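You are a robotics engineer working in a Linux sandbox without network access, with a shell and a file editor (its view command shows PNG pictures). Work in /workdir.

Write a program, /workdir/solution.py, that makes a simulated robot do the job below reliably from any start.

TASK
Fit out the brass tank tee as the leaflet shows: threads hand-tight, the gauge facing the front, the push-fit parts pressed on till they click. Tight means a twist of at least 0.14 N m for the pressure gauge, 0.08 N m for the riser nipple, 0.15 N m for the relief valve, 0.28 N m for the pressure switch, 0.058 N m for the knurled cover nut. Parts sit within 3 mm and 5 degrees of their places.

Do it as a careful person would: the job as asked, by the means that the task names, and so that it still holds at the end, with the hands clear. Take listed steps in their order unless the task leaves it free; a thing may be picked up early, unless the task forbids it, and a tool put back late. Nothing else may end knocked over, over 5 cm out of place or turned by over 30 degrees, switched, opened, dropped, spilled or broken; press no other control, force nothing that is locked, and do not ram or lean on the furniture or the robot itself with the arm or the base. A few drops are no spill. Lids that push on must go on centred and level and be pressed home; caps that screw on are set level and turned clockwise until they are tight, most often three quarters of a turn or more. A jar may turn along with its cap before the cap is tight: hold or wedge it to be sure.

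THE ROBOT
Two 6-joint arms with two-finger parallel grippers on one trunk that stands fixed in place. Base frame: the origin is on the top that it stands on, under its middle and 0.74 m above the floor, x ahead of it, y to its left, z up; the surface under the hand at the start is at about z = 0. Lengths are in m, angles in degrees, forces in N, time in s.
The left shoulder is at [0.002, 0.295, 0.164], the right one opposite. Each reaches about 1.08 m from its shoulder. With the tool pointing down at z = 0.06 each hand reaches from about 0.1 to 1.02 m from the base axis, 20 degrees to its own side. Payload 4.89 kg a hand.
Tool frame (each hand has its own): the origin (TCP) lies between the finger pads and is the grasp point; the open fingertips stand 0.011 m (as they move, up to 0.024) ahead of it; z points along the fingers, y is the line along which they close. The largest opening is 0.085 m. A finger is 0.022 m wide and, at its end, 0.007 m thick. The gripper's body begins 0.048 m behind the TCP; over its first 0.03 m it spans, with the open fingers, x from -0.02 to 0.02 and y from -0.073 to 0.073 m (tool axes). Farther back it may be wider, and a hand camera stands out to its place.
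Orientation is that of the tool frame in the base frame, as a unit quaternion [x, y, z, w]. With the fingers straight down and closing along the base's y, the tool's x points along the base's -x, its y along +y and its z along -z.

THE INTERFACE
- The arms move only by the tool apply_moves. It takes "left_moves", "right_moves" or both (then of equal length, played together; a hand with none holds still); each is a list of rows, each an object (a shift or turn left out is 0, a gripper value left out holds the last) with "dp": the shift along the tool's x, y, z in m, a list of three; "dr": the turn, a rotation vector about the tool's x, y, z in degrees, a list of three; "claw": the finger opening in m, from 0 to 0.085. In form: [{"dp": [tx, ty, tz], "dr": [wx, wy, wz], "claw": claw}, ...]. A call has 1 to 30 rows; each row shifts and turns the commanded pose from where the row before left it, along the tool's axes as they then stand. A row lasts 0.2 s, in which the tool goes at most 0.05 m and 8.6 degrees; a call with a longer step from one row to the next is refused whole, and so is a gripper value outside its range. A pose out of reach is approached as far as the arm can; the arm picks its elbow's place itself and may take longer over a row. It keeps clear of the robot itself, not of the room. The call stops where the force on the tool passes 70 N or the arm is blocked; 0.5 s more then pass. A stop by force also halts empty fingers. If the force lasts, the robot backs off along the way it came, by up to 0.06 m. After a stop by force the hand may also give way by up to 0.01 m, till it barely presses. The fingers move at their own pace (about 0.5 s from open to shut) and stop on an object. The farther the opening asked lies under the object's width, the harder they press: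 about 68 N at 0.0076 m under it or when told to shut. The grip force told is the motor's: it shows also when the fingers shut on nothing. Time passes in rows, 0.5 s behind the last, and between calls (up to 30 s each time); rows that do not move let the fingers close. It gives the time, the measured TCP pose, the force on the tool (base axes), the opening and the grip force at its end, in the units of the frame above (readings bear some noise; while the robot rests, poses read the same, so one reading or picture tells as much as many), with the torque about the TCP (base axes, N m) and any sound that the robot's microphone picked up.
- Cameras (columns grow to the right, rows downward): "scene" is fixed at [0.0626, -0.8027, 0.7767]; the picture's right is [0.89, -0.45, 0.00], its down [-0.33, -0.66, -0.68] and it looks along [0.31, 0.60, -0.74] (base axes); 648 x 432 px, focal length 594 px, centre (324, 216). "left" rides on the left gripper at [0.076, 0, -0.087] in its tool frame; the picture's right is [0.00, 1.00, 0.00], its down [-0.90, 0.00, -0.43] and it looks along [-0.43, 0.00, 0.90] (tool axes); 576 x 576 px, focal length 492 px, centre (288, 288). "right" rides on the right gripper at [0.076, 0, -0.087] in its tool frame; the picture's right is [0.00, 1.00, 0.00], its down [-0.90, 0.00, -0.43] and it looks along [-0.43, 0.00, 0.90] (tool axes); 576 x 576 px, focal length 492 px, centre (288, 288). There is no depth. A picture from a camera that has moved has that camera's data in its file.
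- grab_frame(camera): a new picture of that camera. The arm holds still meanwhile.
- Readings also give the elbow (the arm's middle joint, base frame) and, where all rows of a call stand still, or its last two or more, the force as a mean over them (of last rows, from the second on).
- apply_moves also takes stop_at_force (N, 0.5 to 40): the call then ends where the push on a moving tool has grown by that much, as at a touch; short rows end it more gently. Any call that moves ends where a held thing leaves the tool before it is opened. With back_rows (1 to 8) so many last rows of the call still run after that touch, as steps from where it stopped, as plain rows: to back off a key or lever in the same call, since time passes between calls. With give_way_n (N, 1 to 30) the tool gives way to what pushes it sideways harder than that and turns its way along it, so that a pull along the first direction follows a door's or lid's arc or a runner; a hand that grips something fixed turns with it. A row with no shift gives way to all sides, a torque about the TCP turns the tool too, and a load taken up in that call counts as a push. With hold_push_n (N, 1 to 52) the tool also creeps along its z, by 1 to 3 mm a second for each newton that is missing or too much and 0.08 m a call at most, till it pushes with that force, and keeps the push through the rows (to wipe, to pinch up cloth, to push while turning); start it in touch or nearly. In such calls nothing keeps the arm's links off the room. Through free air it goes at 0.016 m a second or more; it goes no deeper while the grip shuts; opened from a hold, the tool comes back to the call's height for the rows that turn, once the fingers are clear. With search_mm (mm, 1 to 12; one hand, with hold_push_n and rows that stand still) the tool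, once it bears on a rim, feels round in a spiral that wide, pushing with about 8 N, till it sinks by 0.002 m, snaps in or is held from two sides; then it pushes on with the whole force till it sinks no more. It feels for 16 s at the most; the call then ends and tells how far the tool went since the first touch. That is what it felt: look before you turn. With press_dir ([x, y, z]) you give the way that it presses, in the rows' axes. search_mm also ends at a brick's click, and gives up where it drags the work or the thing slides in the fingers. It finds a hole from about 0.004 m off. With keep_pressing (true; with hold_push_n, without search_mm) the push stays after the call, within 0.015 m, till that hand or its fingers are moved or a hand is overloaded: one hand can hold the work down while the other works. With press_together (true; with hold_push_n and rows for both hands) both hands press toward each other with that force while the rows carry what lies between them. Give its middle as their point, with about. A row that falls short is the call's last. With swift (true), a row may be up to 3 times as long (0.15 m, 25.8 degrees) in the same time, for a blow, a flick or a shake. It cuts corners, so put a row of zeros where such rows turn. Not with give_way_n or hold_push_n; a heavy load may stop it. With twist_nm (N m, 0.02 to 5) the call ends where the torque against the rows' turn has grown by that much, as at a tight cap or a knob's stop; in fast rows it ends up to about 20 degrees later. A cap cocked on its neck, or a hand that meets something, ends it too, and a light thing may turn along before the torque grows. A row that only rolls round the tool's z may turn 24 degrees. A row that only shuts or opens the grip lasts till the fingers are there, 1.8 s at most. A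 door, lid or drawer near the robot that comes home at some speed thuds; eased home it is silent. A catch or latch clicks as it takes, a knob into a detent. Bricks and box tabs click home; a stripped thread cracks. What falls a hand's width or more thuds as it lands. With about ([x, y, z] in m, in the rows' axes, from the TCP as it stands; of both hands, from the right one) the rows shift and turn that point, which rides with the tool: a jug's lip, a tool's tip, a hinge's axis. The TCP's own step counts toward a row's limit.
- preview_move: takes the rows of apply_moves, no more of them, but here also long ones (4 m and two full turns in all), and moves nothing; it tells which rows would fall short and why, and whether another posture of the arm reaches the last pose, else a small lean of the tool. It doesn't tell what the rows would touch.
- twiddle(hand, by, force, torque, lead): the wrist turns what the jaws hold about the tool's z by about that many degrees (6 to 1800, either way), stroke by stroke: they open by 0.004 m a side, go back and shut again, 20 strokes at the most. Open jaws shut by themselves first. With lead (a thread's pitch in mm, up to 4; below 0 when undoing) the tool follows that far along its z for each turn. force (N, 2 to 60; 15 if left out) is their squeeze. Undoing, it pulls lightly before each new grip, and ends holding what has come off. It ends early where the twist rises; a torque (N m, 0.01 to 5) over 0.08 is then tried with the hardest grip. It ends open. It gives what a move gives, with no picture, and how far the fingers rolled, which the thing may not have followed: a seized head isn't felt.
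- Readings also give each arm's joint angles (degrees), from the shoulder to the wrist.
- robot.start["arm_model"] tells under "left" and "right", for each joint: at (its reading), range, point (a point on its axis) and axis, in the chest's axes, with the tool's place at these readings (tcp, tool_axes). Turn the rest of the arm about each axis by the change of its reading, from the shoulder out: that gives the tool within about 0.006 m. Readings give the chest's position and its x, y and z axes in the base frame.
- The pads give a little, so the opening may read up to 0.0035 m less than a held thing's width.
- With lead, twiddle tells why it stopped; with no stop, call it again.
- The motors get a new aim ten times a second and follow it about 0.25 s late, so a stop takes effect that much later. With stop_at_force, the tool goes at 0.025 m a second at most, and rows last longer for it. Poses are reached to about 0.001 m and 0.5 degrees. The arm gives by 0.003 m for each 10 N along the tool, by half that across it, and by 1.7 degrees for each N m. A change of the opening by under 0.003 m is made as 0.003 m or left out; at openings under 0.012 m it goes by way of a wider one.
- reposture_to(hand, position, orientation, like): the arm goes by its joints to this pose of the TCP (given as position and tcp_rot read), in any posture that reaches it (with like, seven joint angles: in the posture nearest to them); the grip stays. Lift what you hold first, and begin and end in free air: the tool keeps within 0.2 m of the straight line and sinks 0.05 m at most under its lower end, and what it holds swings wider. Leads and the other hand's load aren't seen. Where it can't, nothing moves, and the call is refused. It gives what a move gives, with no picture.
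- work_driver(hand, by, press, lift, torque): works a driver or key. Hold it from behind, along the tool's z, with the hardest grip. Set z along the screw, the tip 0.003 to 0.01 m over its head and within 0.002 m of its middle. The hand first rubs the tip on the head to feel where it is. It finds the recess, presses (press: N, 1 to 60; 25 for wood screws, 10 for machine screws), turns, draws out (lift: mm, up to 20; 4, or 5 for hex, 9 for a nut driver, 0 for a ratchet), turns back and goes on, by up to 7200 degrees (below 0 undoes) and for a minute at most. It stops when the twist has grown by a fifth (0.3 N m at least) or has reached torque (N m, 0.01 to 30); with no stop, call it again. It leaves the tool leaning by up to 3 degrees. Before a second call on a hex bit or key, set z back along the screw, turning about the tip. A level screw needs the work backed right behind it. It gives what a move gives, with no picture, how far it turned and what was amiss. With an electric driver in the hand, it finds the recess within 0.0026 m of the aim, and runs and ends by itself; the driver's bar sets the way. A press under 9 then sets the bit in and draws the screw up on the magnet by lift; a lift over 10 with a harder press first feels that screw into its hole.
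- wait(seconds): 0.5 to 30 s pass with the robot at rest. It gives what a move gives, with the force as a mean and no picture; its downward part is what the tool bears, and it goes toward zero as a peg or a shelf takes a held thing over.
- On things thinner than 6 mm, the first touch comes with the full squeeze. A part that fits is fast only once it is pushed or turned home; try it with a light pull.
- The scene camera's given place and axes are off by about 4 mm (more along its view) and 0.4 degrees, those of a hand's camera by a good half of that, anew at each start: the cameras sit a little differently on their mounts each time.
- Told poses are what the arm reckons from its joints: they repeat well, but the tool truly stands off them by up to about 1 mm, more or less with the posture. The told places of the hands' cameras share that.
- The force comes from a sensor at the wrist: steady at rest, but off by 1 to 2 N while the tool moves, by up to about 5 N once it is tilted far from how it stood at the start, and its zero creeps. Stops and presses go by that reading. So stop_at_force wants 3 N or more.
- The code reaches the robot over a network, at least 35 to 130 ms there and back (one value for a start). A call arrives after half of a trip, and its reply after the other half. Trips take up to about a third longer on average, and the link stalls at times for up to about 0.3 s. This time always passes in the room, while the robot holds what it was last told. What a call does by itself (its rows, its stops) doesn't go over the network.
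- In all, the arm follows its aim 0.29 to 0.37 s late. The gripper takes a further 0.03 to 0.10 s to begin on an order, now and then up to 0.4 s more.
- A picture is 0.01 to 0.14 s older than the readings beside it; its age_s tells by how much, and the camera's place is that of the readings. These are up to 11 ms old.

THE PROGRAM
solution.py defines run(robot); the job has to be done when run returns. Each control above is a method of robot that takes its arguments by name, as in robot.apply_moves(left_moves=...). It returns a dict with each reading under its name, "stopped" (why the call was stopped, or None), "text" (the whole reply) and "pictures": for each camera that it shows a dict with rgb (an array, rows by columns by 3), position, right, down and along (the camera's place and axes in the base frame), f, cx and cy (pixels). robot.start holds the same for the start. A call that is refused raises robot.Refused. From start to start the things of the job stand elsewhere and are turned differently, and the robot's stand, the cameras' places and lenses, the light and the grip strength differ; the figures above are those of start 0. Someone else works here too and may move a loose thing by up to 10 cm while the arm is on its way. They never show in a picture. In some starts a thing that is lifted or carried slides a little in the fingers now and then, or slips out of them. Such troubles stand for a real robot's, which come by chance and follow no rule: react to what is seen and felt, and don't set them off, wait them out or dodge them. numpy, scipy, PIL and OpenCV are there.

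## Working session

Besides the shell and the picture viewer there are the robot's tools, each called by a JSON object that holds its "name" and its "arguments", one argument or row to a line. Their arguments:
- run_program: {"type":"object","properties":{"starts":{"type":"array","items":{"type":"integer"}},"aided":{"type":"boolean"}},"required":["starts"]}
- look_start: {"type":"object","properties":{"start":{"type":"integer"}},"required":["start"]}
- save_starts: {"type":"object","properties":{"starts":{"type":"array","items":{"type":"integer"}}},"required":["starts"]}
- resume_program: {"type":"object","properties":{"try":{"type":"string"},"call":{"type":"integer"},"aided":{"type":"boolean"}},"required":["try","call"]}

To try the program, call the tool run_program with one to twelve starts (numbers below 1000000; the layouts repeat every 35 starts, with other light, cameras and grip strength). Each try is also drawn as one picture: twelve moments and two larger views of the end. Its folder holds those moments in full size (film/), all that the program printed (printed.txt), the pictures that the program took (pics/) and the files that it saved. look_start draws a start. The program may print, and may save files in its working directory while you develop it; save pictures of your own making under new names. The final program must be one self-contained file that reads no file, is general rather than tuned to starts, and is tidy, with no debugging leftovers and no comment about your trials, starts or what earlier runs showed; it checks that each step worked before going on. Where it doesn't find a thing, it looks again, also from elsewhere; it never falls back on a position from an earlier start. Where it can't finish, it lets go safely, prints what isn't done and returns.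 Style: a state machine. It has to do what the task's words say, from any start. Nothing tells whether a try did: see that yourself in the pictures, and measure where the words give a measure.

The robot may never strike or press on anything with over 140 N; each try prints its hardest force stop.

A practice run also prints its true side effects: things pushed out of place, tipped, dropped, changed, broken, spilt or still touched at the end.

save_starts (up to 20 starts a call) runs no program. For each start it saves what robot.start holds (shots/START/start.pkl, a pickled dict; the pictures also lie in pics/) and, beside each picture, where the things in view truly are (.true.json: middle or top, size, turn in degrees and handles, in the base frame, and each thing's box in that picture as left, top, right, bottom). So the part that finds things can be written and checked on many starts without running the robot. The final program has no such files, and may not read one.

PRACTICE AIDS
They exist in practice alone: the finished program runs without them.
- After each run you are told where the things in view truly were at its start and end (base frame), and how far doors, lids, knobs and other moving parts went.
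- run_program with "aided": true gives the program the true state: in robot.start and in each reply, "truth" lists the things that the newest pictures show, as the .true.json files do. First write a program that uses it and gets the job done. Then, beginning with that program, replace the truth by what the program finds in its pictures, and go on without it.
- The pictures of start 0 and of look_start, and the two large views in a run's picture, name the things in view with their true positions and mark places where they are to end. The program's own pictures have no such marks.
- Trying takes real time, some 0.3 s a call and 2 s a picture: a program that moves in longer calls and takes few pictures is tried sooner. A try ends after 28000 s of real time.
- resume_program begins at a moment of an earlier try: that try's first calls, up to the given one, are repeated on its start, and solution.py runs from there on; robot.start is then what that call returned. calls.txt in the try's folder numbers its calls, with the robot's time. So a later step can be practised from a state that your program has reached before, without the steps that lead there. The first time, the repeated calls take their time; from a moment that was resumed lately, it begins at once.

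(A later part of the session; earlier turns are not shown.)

```bash
cd /workdir; cat src/h_job.py
```

```text
# ---------------------------------------------------------------- the job

PATIENCE = 9       # fresh starts with one part after which the job is given up
HOVER = 0.07       # height over its goal to which a part is brought
ROLL_END = 166     # the wrist turns this far either way
PRESS_OPENING = {'valve': 0.019, 'pipe': 0.011, 'cap': 0.0}
# How far a part may sit off its planned place in the tool frame, when gripped and once it has slid.
GRIPPED = (0.002, 0.0003, 0.0007, 0.1, 0.1, 0.1)
SLID = (0.005, 0.0003, 0.006, 0.5, 8, 0.3)


class Job:
    """The state machine. Each state returns the next; a Setback leads to recover."""

    def __init__(self, robot):
        self.cell, self.steps, self.tries = Cell(robot), list(STEPS), Counter()
        self.album = [Picture(hand, robot.start['pictures'][hand.name]) for hand in self.cell.hands]
        self.plan, self.surveyed = None, False
        self.failed = []   # hands and tool poses with which a pick went wrong
        self.unloaded = 0  # the torque reading with open fingers

    @property
    def step(self):
        return self.steps[0]

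    @property
    def thing(self):
        return self.cell.things[self.step.part]

    @property
    def hand(self):
        return self.plan.hand

    @property
    def held(self):
        return self.hand.measured @ self.thing.hold

    @property
    def height(self):
        return self.held[2, 3] - self.plan.goal[2, 3]

    @property
    def lag(self):
        """The clockwise turn, from -15 degrees on, that brings the held part round to its heading."""
        return (heading(self.held) - heading(self.plan.goal) + 15) % (self.step.repeat or 360) - 15

    def run(self):
        state = self.look_around
        while state:
            try:
                state = state()
            except Setback as setback:
                print(f'{self.step.title}: {setback}')
                self.tries[self.step.part] += 1
                state = self.recover if self.tries[self.step.part] < PATIENCE + 3 else self.finish

    # ------------------------------------------------------------ states

    def look_around(self):
        for hand in self.cell.hands:
            hand.grip(0.085)
            hand.unfold()
            hand.park()
        survey(self.cell, self.album)
        self.surveyed = True
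        for thing in sorted(self.cell.things.values(), key=lambda thing: -thing.shape.size):
            if thing.pose is None:
                with suppress(Setback):
                    locate(self.cell, thing, usual_rests(thing), album=self.album, distances=[0.52])
        return self.find

    def find(self):
        self.plan = None
        if self.tries[self.step.part] >= PATIENCE:
            return self.finish
        if not self.thing.sure:
            locate(self.cell, self.thing, usual_rests(self.thing))
        return self.choose_grip

    def choose_grip(self):
        """Take the part so that it can be fitted; failing that, so that it can first be moved to a free spot."""
        seat = self.cell.things[self.step.base].pose @ shift(*self.step.seat)
        for plan in chain(fitting_plans(self.cell, self.step, seat), moving_plans(self.cell, self.step), shoving_plans(self.cell, self.thing)):
            errors = [deviation(pose, self.thing.pose @ plan.grip) for hand, pose in self.failed if hand is plan.hand]
            if all(np.linalg.norm(error[:3]) > 0.006 or np.linalg.norm(error[3:]) > 25 for error in errors):
                self.plan = plan
                return self.pick if plan.width else self.shove
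        self.thing.sure, self.failed = False, []
        raise Setback('no grip reaches it')

    def pick(self):
        hand, thing, plan = self.hand, self.thing, self.plan
        planned = thing.pose @ plan.grip
        self.failed.append((hand, planned))
        hand.grip(opened(plan.width))
        hand.travel(planned @ shift(z=-APPROACH), [planned])
        for _ in range(2):
            track(self.cell, thing, hand)
            error = deviation(planned, thing.pose @ plan.grip)
            if np.linalg.norm(error[:3]) > 0.006 or np.linalg.norm(error[3:]) > 10:
                raise Setback('it has moved')
            if hand.line(thing.pose @ plan.grip, 0.005, stop_at_force=8):
                thing.sure = False
                raise Setback('the fingers met something')
        self.take(inverse(plan.grip), plan.width)
        self.failed.pop()
        if self.lift(12):
            return self.carry
        if not plan.final or np.linalg.norm(thing.pose[:3, 3] - plan.goal[:3, 3]) > 0.01:
            raise Setback('it is stuck')
        return self.tighten if self.step.joint == 'thread' else self.release

    def shove(self):
        hand, thing, start = self.hand, self.thing, self.thing.pose @ self.plan.grip
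        self.failed.append((hand, start))
        hand.grip(0)
        hand.travel(start @ shift(z=-APPROACH), [start, self.plan.goal @ self.plan.grip])
        thing.sure = False
        if hand.line(start, 0.005, stop_at_force=6) or hand.line(self.plan.goal @ self.plan.grip, 0.005, stop_at_force=8):
            raise Setback('the fingers met something')
        thing.pose, thing.fell = self.plan.goal, self.plan.goal[:3, 3]
        hand.line(hand.pose @ shift(z=-APPROACH), 0.01)
        hand.grip(0.085)
        self.tries[self.step.part] += 1
        return self.find

    def carry(self):
        """Bring the part over its goal, and see how it sits in the fingers."""
        hand, thing, shape = self.hand, self.thing, self.thing.shape
        tool = self.plan.goal @ inverse(thing.hold)
        hand.travel(shift(z=HOVER) @ tool, [tool @ turn(Z, roll) for roll in range(0, 360, 45)])
        picture, others = Picture(hand), self.cell.scenery()
        spin = [0, 0, 0, 0, 0, 8 * (shape.sided and self.plan.final)]
        fits = [refit(shape, shift(z=-sunk) @ self.held, picture, others, np.add(spread, spin), slack, hand.measured)
                for sunk, spread, slack in ((0, GRIPPED, 0.003), (0, SLID, 0.008), (0.007, SLID, 0.008))]
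        pose = fits[np.argmax([picture.likeness(shape, pose, others) + 0.08 * (pose is fits[0]) for pose in fits])]
        if self.plan.final and not picture.confirms(shape, pose, others):
            raise Setback('it does not sit right in the fingers')
        thing.hold = inverse(hand.measured) @ pose
        hand.line(shift(z=0.05) @ self.plan.goal @ inverse(thing.hold), 0.01)
        if not self.plan.final:
            return self.set_down
        return self.start_thread if self.step.joint == 'thread' else self.slide_on

    def set_down(self):
        self.lower()
        if self.height > 0.006:
            self.push(5, True)
        self.let_go(self.plan.goal)
        self.hand.line(self.hand.pose @ shift(z=-APPROACH), 0.02)
        track(self.cell, self.thing, self.hand)
        self.tries[self.step.part] += 1
        return self.find

    def slide_on(self):
        """Lower the part over what takes it, and feel round for the way on if it bears on the rim."""
        self.hand.clicked = False
        self.lower()
        if self.height > (0.012 if self.step.joint == 'push' else 0.003):
            self.push(15 if self.step.joint == 'push' else 8, True)
        if self.height > 0.012:
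            raise Setback('it does not go on')
        return self.press if self.step.joint == 'push' else self.release

    def start_thread(self):
        """Press the part into the mouth of its thread, give it a first twist and try it with a pull; search if it comes free."""
        hand, step = self.hand, self.step
        entry = shift(z=0.028) @ self.plan.goal @ inverse(self.thing.hold)
        for search in (False, True):
            hand.line(entry, 0.015)
            self.push(8, search)
            if self.height < 0.02 and not self.turn_part(14, 2, 0.3) and not self.lift(18):
                self.thing.hold = inverse(hand.pose) @ shift(z=step.turns * step.pitch - self.height) @ self.held
                self.thing.pose = self.held
                return self.tighten
        raise Setback('its thread did not catch')

    def tighten(self):
        """Turn stroke by stroke, slowly wherever the thread may end; from a stop on, by degrees till the twist stays up."""
        hand, step = self.hand, self.step
        foot, creeping = self.regrip(self.held[:2, 3], 1), 0
        for _ in range(80):
            if hand.joints[5] > ROLL_END - 4:
                self.regrip(foot, 1)
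            if creeping:
                self.turn_part(1 + 2 * (step.part == 'nut'), 3)
                creeping -= 1
            else:
                lag = self.lag + (step.repeat or 360) * (self.lag < -10)
                degrees, stride = (360, 5) if step.part == 'nut' else (lag + 13, 1.2) if lag < 27 else (lag - 22, 8)
                creeping = 12 * bool(self.turn_part(min(ROLL_END - hand.joints[5], degrees), stride, 0.7 * step.twist))
                foot = foot + 0.00008 * np.clip(hand.reading('ft_force')[:2], -10, 10)
            if hand.reading('moment')[2] - self.unloaded > step.twist:
                return self.unscrew if step.repeat == 360 and abs(self.lag) > 4.5 else self.release
        raise Setback('it did not come tight')

    def unscrew(self):
        """Take out a part that has come tight facing the wrong way, so that it can be started anew."""
        foot = self.held[:2, 3]
        for _ in range(2 * self.step.turns):
            self.regrip(foot, -1)
            self.turn_part(-ROLL_END - self.hand.joints[5], 3, 1.5 * self.step.twist)
            if self.lift(25):
                self.tries[self.step.part] += 1
                return self.carry if self.tries[self.step.part] < PATIENCE else self.recover
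        raise Setback('it does not come out again')

    def press(self):
        """Let go and push on the part's top with the fingertips till it clicks."""
        hand, goal, opening = self.hand, self.plan.goal, PRESS_OPENING[self.step.part]
        top = self.thing.shape.corners[:, 2].max()
        tool = shift(*self.held[:2, 3], goal[2, 3]) @ grasp(top + fingertip(opening), heading(hand.pose))
        self.let_go(goal)
        hand.line(shift(z=0.014) @ tool)
        hand.grip(opening)
        hand.line(shift(z=-0.006) @ tool, 0.002, stop_at_force=4)
        for force in (25, 38, 50, 52):
            if not hand.clicked:
                hand.follow([hand.pose] * 8, hold_push_n=force)
        hand.line(shift(z=0.02) @ tool)
        if not hand.clicked:
            raise Setback('it did not click')
        return self.release

    def release(self):
        self.let_go(self.plan.goal)
        self.hand.line(shift(z=0.06) @ self.hand.pose, 0.02)
        return self.check

    def check(self):
        track(self.cell, self.thing, self.hand)
        if np.linalg.norm(self.thing.pose[:3, 3] - self.plan.goal[:3, 3]) > 0.004:
            raise Setback('it does not sit in its place')
        self.thing.pose = shift(*self.plan.goal[:3, 3]) @ turn(Z, heading(self.thing.pose))
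        self.steps.pop(0)
        self.failed = []
        return self.find if self.steps else self.finish

    def recover(self):
        """Leave a held part where it is fast; else, by turns, try again with it or take it back. Then draw the hand away."""
        tries = self.tries[self.step.part]
        if self.plan and self.hand.load:
            if self.hand.pose[2, 3] < self.plan.goal[2, 3] + self.step.hold + 0.06 and not self.lift(20):
                self.let_go(self.held)
            else:
                if tries % 2 == 0 or tries >= PATIENCE:
                    self.plan.goal, self.plan.final = self.thing.pose, False
                return self.carry
        if self.plan:
            self.hand.grip(opened(self.plan.width))
            if self.hand.pose[2, 3] < 0.33:
                self.hand.line(self.hand.pose @ shift(z=-APPROACH), 0.02)
        if self.surveyed:
            return self.find
        return self.look_around if tries < 3 else self.finish

    def finish(self):
        for hand in self.cell.hands:
            with suppress(Setback):
                if hand.load:
                    hand.line(shift(z=-hand.pose[2, 3]) @ hand.pose, 0.005, stop_at_force=4)
                    self.let_go(self.held)
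                    hand.line(hand.pose @ shift(z=-APPROACH), 0.02)
                hand.park()
        print('Not done: ' + ', '.join(step.title for step in self.steps) if self.steps else 'All parts are fitted.')

    # ------------------------------------------------------------ what the states do with the hand

    def take(self, hold, width):
        self.hand.grip(0)
        if abs(self.hand.opening - width) > 0.004:
            self.thing.sure = False
            raise Setback('the fingers did not get it')
        self.thing.hold, self.hand.load = hold, self.thing

    def let_go(self, pose):
        self.thing.pose, self.thing.hold, self.hand.load = pose, None, None
        self.hand.grip(opened(self.plan.width))

    def lift(self, force):
        """Raise the held part, gently at first. Returns False if it holds fast against that force."""
        if self.hand.line(shift(z=0.012) @ self.hand.pose, 0.002, stop_at_force=force):
            return False
        self.hand.line(shift(z=0.06) @ self.hand.pose, 0.02)
        return True

    def lower(self):
        """Feel the held part down onto its goal."""
        tool = self.plan.goal @ inverse(self.thing.hold)
        if not self.hand.line(shift(z=-0.012) @ tool, 0.0025, stop_at_force=4):
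            raise Setback('it met nothing where it should')

    def push(self, force, search):
        """Press the held part straight down, with or without feeling round for the way in."""
        options = {'hold_push_n': force, 'press_dir': (-self.hand.pose[2, :3]).tolist(), **({'search_mm': 4} if search else {})}
        self.hand.follow([self.hand.pose] * (3 if search else 16), **options)

    def turn_part(self, degrees, stride, twist=None):
        """Turn the held part clockwise along its thread, till the torque has grown by twist. Returns why it was stopped, or None."""
        axis, tool = self.hand.pose @ self.thing.hold, inverse(self.thing.hold)
        angles = np.linspace(0, degrees, int(np.ceil(abs(degrees) / stride)) + 1)[1:]
        poses = [axis @ shift(z=-self.step.pitch * angle / 360) @ turn(Z, -angle) @ tool for angle in angles]
        return self.hand.follow(poses, **({'twist_nm': max(twist, 0.1)} if twist else {}))

    def regrip(self, foot, sense):
        """Open, roll the wrist back against the sense of turning to where the part can be held again, and shut on its axis."""
        hand, step = self.hand, self.step
        rise = np.clip((hand.pose @ self.thing.hold - self.plan.goal)[2, 3], 0, step.turns * step.pitch)
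        part = shift(*foot, self.plan.goal[2, 3] + rise) @ turn(Z, heading(self.held))
        yaw = min(step.jaws or range(0, 360, 2), key=lambda yaw: abs(wrap(heading(part) + yaw - heading(hand.pose))))
        back = sense * hand.joints[5] + ROLL_END
        back = sense * (back - back % (360 // len(step.jaws) if step.jaws else 1))
        lift = 0.032 * (step.part == 'switch')
        self.thing.pose, self.thing.hold, hand.load = part, None, None
        hand.grip(0.07 if step.jaws == FLATS else step.width + 0.014)
        hand.line(shift(z=lift) @ part @ grasp(step.hold, yaw))
        hand.follow([shift(z=lift) @ part @ grasp(step.hold, yaw + angle) for angle in np.linspace(0, back, int(abs(back) / 20) + 2)[1:]])
        hand.line(part @ grasp(step.hold, yaw + back))
        self.unloaded = hand.reading('moment')[2]
        self.take(inverse(grasp(step.hold, yaw + back)), step.width)
        return foot


def run(robot):
    Job(robot).run()
```

```bash
cd /workdir; cat dev/spy.py dev/short.py lg.sh; cat dev/off2.py; ls runs | tail -12
```

```text
# ================================================================ development logging (not part of the final program)
import pickle, time
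np.set_printoptions(precision=4, suppress=True, linewidth=200)
LOG = open('log.txt', 'w'); T0 = time.time(); KNOWN = {}; PICS = []; JOB = []; SAID = set()
TRUE = {'pressure gauge':'gauge','riser nipple':'nipple','relief valve':'relief','pressure switch':'switch','switch cover':'cover','knurled cover nut':'nut',
        'push-fit ball valve':'valve','blue pipe stub':'pipe','push-fit end cap':'cap','leaflet':'leaflet'}
def say(*a):
    LOG.write(' '.join(str(x) for x in a) + '\n'); LOG.flush()
def tr(k):
    t = KNOWN.get(k); return f"true {t['centre']} y{wrap(t['yaw'] + 90):.0f} t{t['tilt']} z{t['foot_top_z'][0]}" if t else ''
def ps(p):
    return None if p is None else f"{(p[:3, 3] * 1000).round(1)} y{heading(p):.1f} up{p[2, :3].round(2)}"
def wrapped(owner, name):
    def deco(f):
        old = owner[name] if isinstance(owner, dict) else getattr(owner, name)
        new = lambda *a, **k: f(old, *a, **k)
        new.__name__ = name
        owner.__setitem__(name, new) if isinstance(owner, dict) else setattr(owner, name, new)
    return deco
G = globals()
@wrapped(Cell, 'call')
def _(old, cell, tool, **k):
    r = old(cell, tool, **k)
    for t in r.get('truth') or []:
        if t['name'] in TRUE: KNOWN[TRUE[t['name']]] = t
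    if tool == 'apply_moves':
        h = 'left' if 'left_moves' in k else 'right'; o = {a: b for a, b in k.items() if not a.endswith('moves')}
        extra = [l for l in r['text'].split('\n') if l.startswith(('heard', 'stops so', 'the left tool', 'the right tool'))]
        extra = [l for l in extra if l not in SAID or l.startswith('heard')]; SAID.update(extra)
        if 'search_mm' in o: o = {'search': o['hold_push_n']}; extra = [l for l in r['text'].split('\n') if 'left_' not in l and 'right_' not in l and not l.startswith(('t:', 'chest', 'stops so', 'stopped'))]
        if r['stopped'] or extra or 'search' in o or 'hold_push_n' in o or 'twist_nm' in o:
            say('    .', h[0], o, f"p{r[h+'_position']} r{r[h+'_joint angles'][6]} F{r[h+'_ft_force']} M{r[h+'_moment'][2]} w{r[h+'_grip_width']}", (r['stopped'] or '').split('hand): ')[-1][:40], extra or '')
    return r
@wrapped(Picture, '__init__')
def _(old, self, hand, data=None):
    cell = hand.cell
    data = data or cell.call('grab_frame', camera=hand.name)['pictures'][hand.name]
    old(self, hand, data); self.n = len(PICS); job = JOB[0] if JOB else None
    PICS.append(dict(hand=hand.name, pic={**data, 'rgb': cv2.imencode('.jpg', data['rgb'][..., ::-1], [cv2.IMWRITE_JPEG_QUALITY, 97, cv2.IMWRITE_JPEG_SAMPLING_FACTOR, cv2.IMWRITE_JPEG_SAMPLING_FACTOR_444])[1]},
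                     reply={k: v for k, v in cell.reply.items() if k not in ('pictures', 'arm_model', 'text')}, mounts=[h.mount for h in cell.hands], known=dict(KNOWN),
                     things={k: (t.pose, t.hold) for k, t in cell.things.items()}, state=job and (job.now, job.steps and job.step.part)))
@wrapped(G, 'sightings')
def _(old, shape, poses, picture, *a):
    t = time.time(); r = old(shape, poses, picture, *a)
    name = next((k for k, s in SHAPES.items() if s is shape), 'rack')
    if r and r[0][0] > 0.15: say('    see', name, picture.n, [f'{l:.2f} {(p[:2, 3] * 1000).round().astype(int)}' for l, p in r[:3] if l > 0.15], f'{time.time() - t:.1f}s')
    return r
@wrapped(G, 'refit')
def _(old, shape, pose, picture, others, spread, slack, axes=np.eye(4)):
    p = old(shape, pose, picture, others, spread, slack, axes)
    if JOB[0].now not in ('look_around', 'find'):
        d = deviation(shift(*pose[:3, 3] - axes[:3, 3]) @ axes, p @ inverse(pose) @ shift(*pose[:3, 3] - axes[:3, 3]) @ axes)
        say('    fit', picture.n, f'L{picture.likeness(shape, p, others):.2f} s{picture.support(shape, p, others):.2f}', (d[:3] * 1000).round(1), d[3:].round(1), ps(p), tr(JOB[0].step.part))
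    return p
@wrapped(G, 'locate')
def _(old, cell, thing, *a, **k):
    r = old(cell, thing, *a, **k); say('  located', thing.name, r.n, ps(thing.pose), tr(thing.name)); return r
@wrapped(G, 'calibrate')
def _(old, hand):
    r = old(hand); d = deviation(np.eye(4), hand.mount); say('  calibrated', hand.name, (d[:3] * 1000).round(1), d[3:].round(2), ps(r)); return r
for name in [n for n, f in vars(Job).items() if callable(f) and f.__code__.co_argcount == 1 and n not in ('run', 'lower')]:
    @wrapped(Job, name)
    def _(old, job, name=name):
        if name == 'pick': say('  plan', job.plan.final, 'grip', ps(job.plan.grip), 'goal', ps(job.plan.goal))
        job.now = name; say(name, job.steps and job.step.part, job.plan and job.hand.name, f"t={job.cell.reply['t']:.0f} real={time.time() - T0:.0f}")
        try: return old(job)
        except Setback as e: say('SETBACK', name, e, job.steps and tr(job.step.part)); raise
def run(robot):
    job = Job(robot); job.now = 'start'; JOB.append(job)
    try: job.run()
    finally:
        say('END', {k: tr(k) for k in KNOWN})
        pickle.dump(dict(start={k: v for k, v in robot.start.items()}, pics=PICS), open('pics.pkl', 'wb'))
PATIENCE = 5; LIMIT = 4200
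@wrapped(Cell, 'call')
def _(old, cell, tool, **k):
    if time.time() - T0 > LIMIT: say('TIME IS UP'); raise TimeoutError
    return old(cell, tool, **k)
#!/bin/bash
# lg.sh RUN FROM_PATTERN LINES
sed -n "/$2/,\$p" /workdir/runs/$1/log.txt | grep -v "^    see" | head -${3:-40} | sed -E "s/the force on the tool changed by as much ?/STOPF/; s/the torque grew by the amount asked; the ?/STOPT/; s/\{'stop_at_force': ([0-9]+)\}/f\1/; s/\{'twist_nm': ([0-9.]+)\}/t\1/; s/, /,/g; s/ +/ /g; s/up\[ ?-?0\. -?0\. 1\. ?\]//; s/the (left|right) tool went since the first touch//; s/'//g" | cut -c1-${4:-200}
"""Offline access to the pictures of a spied run."""
import os; os.environ['OMP_NUM_THREADS']='1'; os.environ['OPENBLAS_NUM_THREADS']='1'
import sys,pickle,glob,types,time
m=types.ModuleType('sol'); sys.modules['sol']=m
for f in sorted(glob.glob('/workdir/src/[a-h]_*.py')): exec(compile(open(f).read(),f,'exec'),m.__dict__)
globals().update({k:v for k,v in m.__dict__.items() if not k.startswith('__')})
cv2.setNumThreads(1); np.set_printoptions(precision=3,suppress=True,linewidth=180)
from meas import save
_D={}
def data(run):
    if run not in _D:
        if len(_D)>3: _D.clear()
        _D[run]=pickle.load(open(glob.glob(f'/workdir/runs/{run}/pics.pkl')[0],'rb'))
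    return _D[run]
def pic(run,n,cell=None):
    d=data(run); p=d['pics'][n]; fresh=cell is None
    cell=cell or Cell(types.SimpleNamespace(start=d['start'])); cell.reply=p['reply']
    if fresh:
        for h,M in zip(cell.hands,p['mounts']): h.mount=M
        for k,(a,b) in p['things'].items(): cell.things[k].pose,cell.things[k].hold=a,b
    hand=next(h for h in cell.hands if h.name==p['hand'])
    P=Picture(hand,{**p['pic'],'rgb':cv2.imdecode(p['pic']['rgb'],1)[...,::-1]}); P.meta=p; P.tool=hand.measured
    return cell,P
def pose_of(P,name):
    t=P.hand.cell.things[name]; return t.pose if t.hold is None else P.tool@t.hold
def crop(P,shape,poses,size=300,pad=1.4,label='',others=None,full=False):
    O=others or Shape(ROOM[:1]); uv=P.project(apply(poses[0],shape.corners)); c=(uv.min(0)+uv.max(0))/2; h=np.ptp(uv,axis=0).max()/2*pad+6
    if full or h>288: c=np.array([288,288]); h=288
    k=-size/2/h; M=np.array([[k,0,size/2-k*c[0]],[0,k,size/2-k*c[1]]]); im=cv2.warpAffine((255*(P.image/255)**.7).astype(np.uint8),M,(size,size),flags=cv2.INTER_CUBIC)
    for p,col in zip(poses,((0,255,255),(255,0,255))):
        for u in P.project(P.outline(shape,p,O)[0])@M[:,:2].T+M[:,2]:
            if 0<=u.min() and u.max()<size-2: im[int(u[1]):int(u[1])+2,int(u[0]):int(u[0])+2]=col
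    cv2.putText(im,label,(2,12),0,.45,(255,255,255)); return im
if __name__=='__main__':
    size,cols=int(sys.argv[1]),int(sys.argv[2]); ims=[]
    for a in sys.argv[3:]:
        if 'start' in a: run=a; continue
        n,*k=a.split(':'); cell,P=pic(run,int(n)); name=k[0].replace('_',' ') if k and k[0] else P.meta['state'][1]; t=cell.things[name]; O=cell.scenery(t); p=pose_of(P,name)
        if p is None: ims.append(crop(P,t.shape,[shift(z=-5)],size,label=a,full=True)); continue
        if 'r' in k[1:]: p=refit(t.shape,p,P,O,UPRIGHT if p[2,2]>.99 else TIPPED,.006)
        ims.append(crop(P,t.shape,[p],size,label=f"{a} {P.meta['state'] and P.meta['state'][0]} {P.likeness(t.shape,p,O):.2f}",others=O,full='f' in k[1:]))
    save(ims,cols)
027_start48
027_start72
028_start9
029_start9
030_start108
030_start180
030_start39
030_start48
031_start180
032_start39
033_start39
034_start108
```

```bash
cd /workdir; cat dev/psim.py dev/ps.sh; cat dev/t2.py
```

```text
"""Planning-only stand-in: kinematics and truth, no contact, no pictures.  psim.py layouts... | r<seed>..."""
import sys; sys.argv,ARGS=sys.argv[:1],sys.argv[1:]
from off2 import *
import json, traceback
NAMES={'switch cover':'cover','knurled cover nut':'nut','push-fit ball valve':'valve','push-fit end cap':'cap','leaflet':'leaflet','blue pipe stub':'pipe'}
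def layout(i):
    T={}
    for f in glob.glob(f'/workdir/shots/{i}/pics/*.true.json'):
        for t in json.load(open(f))['things']:
            if t['name'] in NAMES: T[NAMES[t['name']]]=t
    p=T['pipe']['centre']; tee=shift(round((p[0]-.411)/.05)*.05+.3165,round((p[1]+.29)/.05)*.05); W={'tee':tee}
    for r,(c,slots) in RACKS.items():
        W[r]=tee@shift(.03,.29 if 'left' in r else -.29)
        for k,s in slots.items(): W[k]=W[r]@s
    for k in('cover','nut','cap'):
        if k in T: W[k]=shift(*T[k]['centre'][:2])@turn(Z,T[k]['yaw']+90)
    t=T.get('leaflet'); W['leaflet']=shift(t['centre'][0]-.007,t['centre'][1]+.004)@turn(Z,t['yaw']+90) if t else tee@shift(.23)
    if 'valve' in T:
        t=T['valve']; rest=min(SHAPES['valve'].rests,key=lambda r:np.linalg.norm(r[2,:3]-[-.25,.97,0])); r=turn(Z,t['yaw']+90-heading(rest))@rest
        W['valve']=shift(*(t['centre'][:2]-apply(r,SHAPES['valve'].middle)[:2]))@r
    return W
def scatter(W,k,rng,rest=None,near=None,gap=.02):
    others=Shape(ROOM[1:]+[s for n,p in W.items() if n!=k for s in SHAPES[n].placed(p)]); sh=SHAPES[k]
    while True:
        xy=rng.uniform([0,-.7],[.57,.51]) if near is None else near+rng.normal(size=2)*.08
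        p=shift(*xy)@turn(Z,rng.uniform(0,360))@(sh.rests[0] if rest is None else rest)
        if others.distances(apply(p,sh.corners)).min()>gap and xy[0]>-.02: W[k]=p; return
class Fake:
    class Refused(Exception): pass
    def __init__(s,i,W):
        s.start=pickle.load(open(f'/workdir/shots/{i}/start.pkl','rb')); s.r={**s.start,'text':'','stopped':None}; s.W=W; s.worst=(1,); s.job=None
        s.A={h:Arm(s.start['arm_model'][h],np.array(s.start['chest position'])) for h in('left','right')}; s.P={}
        for h in s.A:
            s.P[h]=shift(*s.r[h+'_position']); s.P[h][:3,:3]=Rotation.from_quat(s.r[h+'_tcp_rot']).as_matrix()
    def put(s,h):
        old=JOINT_RANGE.copy(); JOINT_RANGE[0]-=8; JOINT_RANGE[1]+=8; q=s.A[h].solve(s.P[h])[0]; JOINT_RANGE[:]=old
        assert not np.isnan(q).any(),'unreachable'
        s.r[h+'_joint angles']=s.A[h].reading(q).tolist(); s.r[h+'_position']=s.P[h][:3,3].tolist(); s.r[h+'_tcp_rot']=Rotation.from_matrix(s.P[h][:3,:3]).as_quat().tolist(); return q
    def reposture_to(s,hand,position,like,orientation):
        s.P[hand]=shift(*position); s.P[hand][:3,:3]=Rotation.from_quat(orientation).as_matrix(); s.put(hand); return dict(s.r)
    def apply_moves(s,**k):
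        for h in s.A:
            Q=[]; rows=k.get(h+'_moves') or []
            for r in rows:
                dp,dr=np.array(r.get('dp',[0,0,0.])),np.array(r.get('dr',[0,0,0.]))
                if np.linalg.norm(dp)>.05 or np.linalg.norm(dr)>(24 if np.abs(dr[:2]).max()<1e-3 else 8.6): raise s.Refused(f'long row {dp} {dr}')
                s.P[h]=s.P[h]@shift(*dp)@turn(dr,1); s.r['t']+=.2
                if 'claw' in r: s.r[h+'_grip_width']=r['claw']
                elif r: Q.append(s.put(h))
            if Q and s.job:
                hand=next(x for x in s.job.cell.hands if x.name==h); me=s.job.steps and s.job.step.part
                O=Shape(ROOM+[x for n,p in s.W.items() if not(n==me and s.job.plan) for x in SHAPES[n].placed(p)]); c,r=hand.balls(Q); c,r=c[:,8:],r[8:]
                d=O.distances(c.reshape(-1,3)).min(0).reshape(len(Q),-1)-r
                w=np.unravel_index(d.argmin(),d.shape); s.worst=min(s.worst,(round(d.min(),4),s.job.now,me,h,int(w[1])+8,c[w].round(2).tolist()))
        s.r['t']+=.5; return dict(s.r)
class Pic(View):
    def __init__(s,hand,data=None): super().__init__(hand,hand.joints)
    def likeness(s,*a): return 1
    confirms=likeness
def f_locate(cell,thing,rests,yaws=None,shape=None,album=None,distances=None):
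    shape=shape or thing.shape; pose=cell.robot.W[thing.name]; pts=apply(pose,shape.skin(shape.size/7)[0])
    close=m.look(cell,pts[pts[:,2]>.004],np.clip(1.15*shape.size,.22,.6),cell.scenery(thing)); thing.pose=pose
    if close is None: raise Setback(f'no look at {thing.name}')
    thing.sure=True
m.Picture,m.locate,m.track,m.refit=Pic,f_locate,lambda *a:0,lambda sh,p,*a:p
m.calibrate=lambda hand:hand.cell.things['tee'].pose
LOGS=[]; m.print=lambda t:LOGS.append(t)
class J(Job):
    def take(s,hold,width): s.hand.grip(width); s.thing.hold,s.hand.load=hold,s.thing
    def let_go(s,pose): super().let_go(pose); s.cell.robot.W[s.step.part]=pose
    def lower(s): s.hand.line(s.plan.goal@inverse(s.thing.hold)); s.hand.clicked=True
    def start_thread(s): s.lower(); s.turn_part(14,2); s.regrip(s.held[:2,3],1); s.turn_part(ROLL_END-s.hand.joints[5],8); s.regrip(s.held[:2,3],1); s.turn_part(s.lag%(s.step.repeat or 1)+.1,8); return s.release
    def shove(s): LOGS.append(f'[{s.step.part} {s.hand.name[0]} shove {(s.plan.goal-s.thing.pose)[:2,3].round(2)}]'); r=super().shove(); s.cell.robot.W[s.step.part]=s.plan.goal; return r
    def pick(s):
        lean=round(np.degrees(np.arccos(-(s.thing.pose@s.plan.grip)[2,2].clip(-1,1))))
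        if lean or not s.plan.final: LOGS.append(f"[{s.step.part} {s.hand.name[0]}{'' if s.plan.final else ' move'} {lean}]")
        return super().pick()
    def run(s):
        state=s.look_around; s.slow=(0,)
        while state:
            s.now=state.__name__; t=time.time()
            try: state=state()
            except Setback as e:
                LOGS.append(f'{s.step.part}/{s.now}: {e}'); s.tries[s.step.part]+=1
                if os.environ.get('HALT'): raise
                state=s.recover if s.tries[s.step.part]<m.PATIENCE+3 else s.finish
            if s.now!='look_around': s.slow=max(s.slow,(round(time.time()-t),s.now))
m.PATIENCE=5
def play(i,W):
    LOGS.clear(); r=Fake(i,W); t=time.time(); r.job=job=J(r); globals()['JOB']=job
    try: job.run()
    except AssertionError as e: LOGS.append(f'{job.now} {job.step.part} {e}')
    out=[l for k,l in enumerate(LOGS) if l not in LOGS[:k] and not l.startswith('All')]
    return f"t{r.r['t']:.0f} cpu{time.time()-t:.0f}"+(f' slow{job.slow}' if job.slow[0]>6 else '')+(f' gap{r.worst}' if r.worst[0]<.0005 else '')+' '+' '.join(out)
def world(a):
    rng=np.random.default_rng(int(a.lstrip('r'))); i=int(a.lstrip('r'))%35; W=layout(i)
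    for k in('cover','nut','cap','valve'):
        if k not in W or a[0]=='r': scatter(W,k,rng,SHAPES[k].rests[1] if k=='valve' else None,gap=.04)
    return i,W
if __name__=='__main__':
    for a in ARGS: print(a,play(*world(a)),flush=True)
#!/bin/bash
# ps.sh layouts...   (two at a time)
cd /workdir/dev; printf "%s\n" "$@" | xargs -P2 -n1 python3 psim.py 2>&1 | sort -V | uniq | tail -${N:-36} | sed -E 's/Not done.*/FAIL/; s/np.float64//; s/ for the (left|right) arm//g; s/\[valve . move 30\]//' | cut -c1-${W:-260}
from off2 import *
cell,P=pic('024_start72',68)
for s in STEPS:
    t=cell.things[s.part]; keep=t.pose; out=[]
    for r in t.shape.rests:
        t.pose=shift(.45,.33)@turn(Z,40)@r; n=0; t0=time.time()
        while n<4 and t.pose[2,2]<.97:
            pl=next(moving_plans(cell,s),None); n+=1
            if not pl: n=9; break
            t.pose=pl.goal
        out.append(f"{r[2,:3].round(1).tolist()}:{n}".replace(' ','').replace('0.','.').replace('.0','0')+(f'({time.time()-t0:.0f}s)' if time.time()-t0>3 else ''))
    print(s.part,*out); t.pose=keep
```

```bash
cd /workdir/runs; ls; grep -H "slipped" */printed.txt | cut -c1-150; grep -h -B1 "SETBACK.*slipped" */log.txt | cut -c1-220; grep -h "out of reach" 03*/printed.txt 03*/log.txt | head -3 | cut -c1-600
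```

```text
002_start1
004_start0
005_start0
006_start0
007_start0
008_start0
009_start0
010_start0
011_start0
011_start1
011_start35
012_start0
012_start2
012_start35
013_start0
014_start28
014_start5
015_start5
016_start109
016_start134
016_start171
016_start28
016_start37
016_start41
016_start47
016_start5
016_start55
016_start95
017_start1
018_start1
019_start1
020_start1
021_start1
021_start21
021_start8
022_start1
022_start8
023_start0
023_start1
023_start21
023_start48
024_start108
024_start144
024_start180
024_start216
024_start252
024_start36
024_start48
024_start72
025_start36
025_start48
025_start72
026_start3
027_start108
027_start180
027_start48
027_start72
028_start9
029_start9
030_start108
030_start180
030_start39
030_start48
031_start180
032_start39
033_start39
034_start108
024_start252/printed.txt:pressure switch: the switch slipped out of the fingers
027_start108/printed.txt:switch cover: the cover slipped out of the fingers
027_start48/printed.txt:knurled cover nut: the nut slipped out of the fingers
030_start48/printed.txt:switch cover: the cover slipped out of the fingers
    . r {} p[0.316, -0.0113, 0.2762] r-50.3 F[-0.6, 0.5, -0.1] M0.0 w0.0043 the held thing left the tool; the comman ['stops so far: 1, the hardest at 99 N']
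SETBACK carry the switch slipped out of the fingers true [0.316, -0.01, 0.212] y2 t0 z0.168
--
    . r {} p[0.3649, -0.5584, 0.1169] r27.8 F[-0.2, 0.3, -0.6] M0.02 w0.0059 the held thing left the tool; the comman 
SETBACK pick the cover slipped out of the fingers true [0.367, -0.549, 0.026] y-157 t0 z0.0
--
    . l {} p[0.2042, -0.2663, 0.1126] r-101.3 F[-0.1, -0.7, -0.3] M-0.03 w0.0 the held thing left the tool; the comman 
SETBACK carry the nut slipped out of the fingers true [0.233, -0.274, 0.007] y-8 t90 z-0.003
--
    . r {} p[0.4399, -0.5515, 0.3418] r-44.5 F[0.1, -0.7, -0.6] M-0.04 w0.0 the held thing left the tool; the comman ['heard: thud']
SETBACK carry the cover slipped out of the fingers true [0.403, -0.646, 0.03] y-149 t171 z0.0
["left hand out of reach, approached as far as the arm can: row 1 (row 1: the arm would meet the robot's body; short by 0.015 m and 0.0 degrees)", "left joints allow a turn about the tool's z of: [0.0, -10.0]", 'head pan, tilt: [-19.6, 60.3]'] [0.1562, -0.3077, 0.0869] None
```

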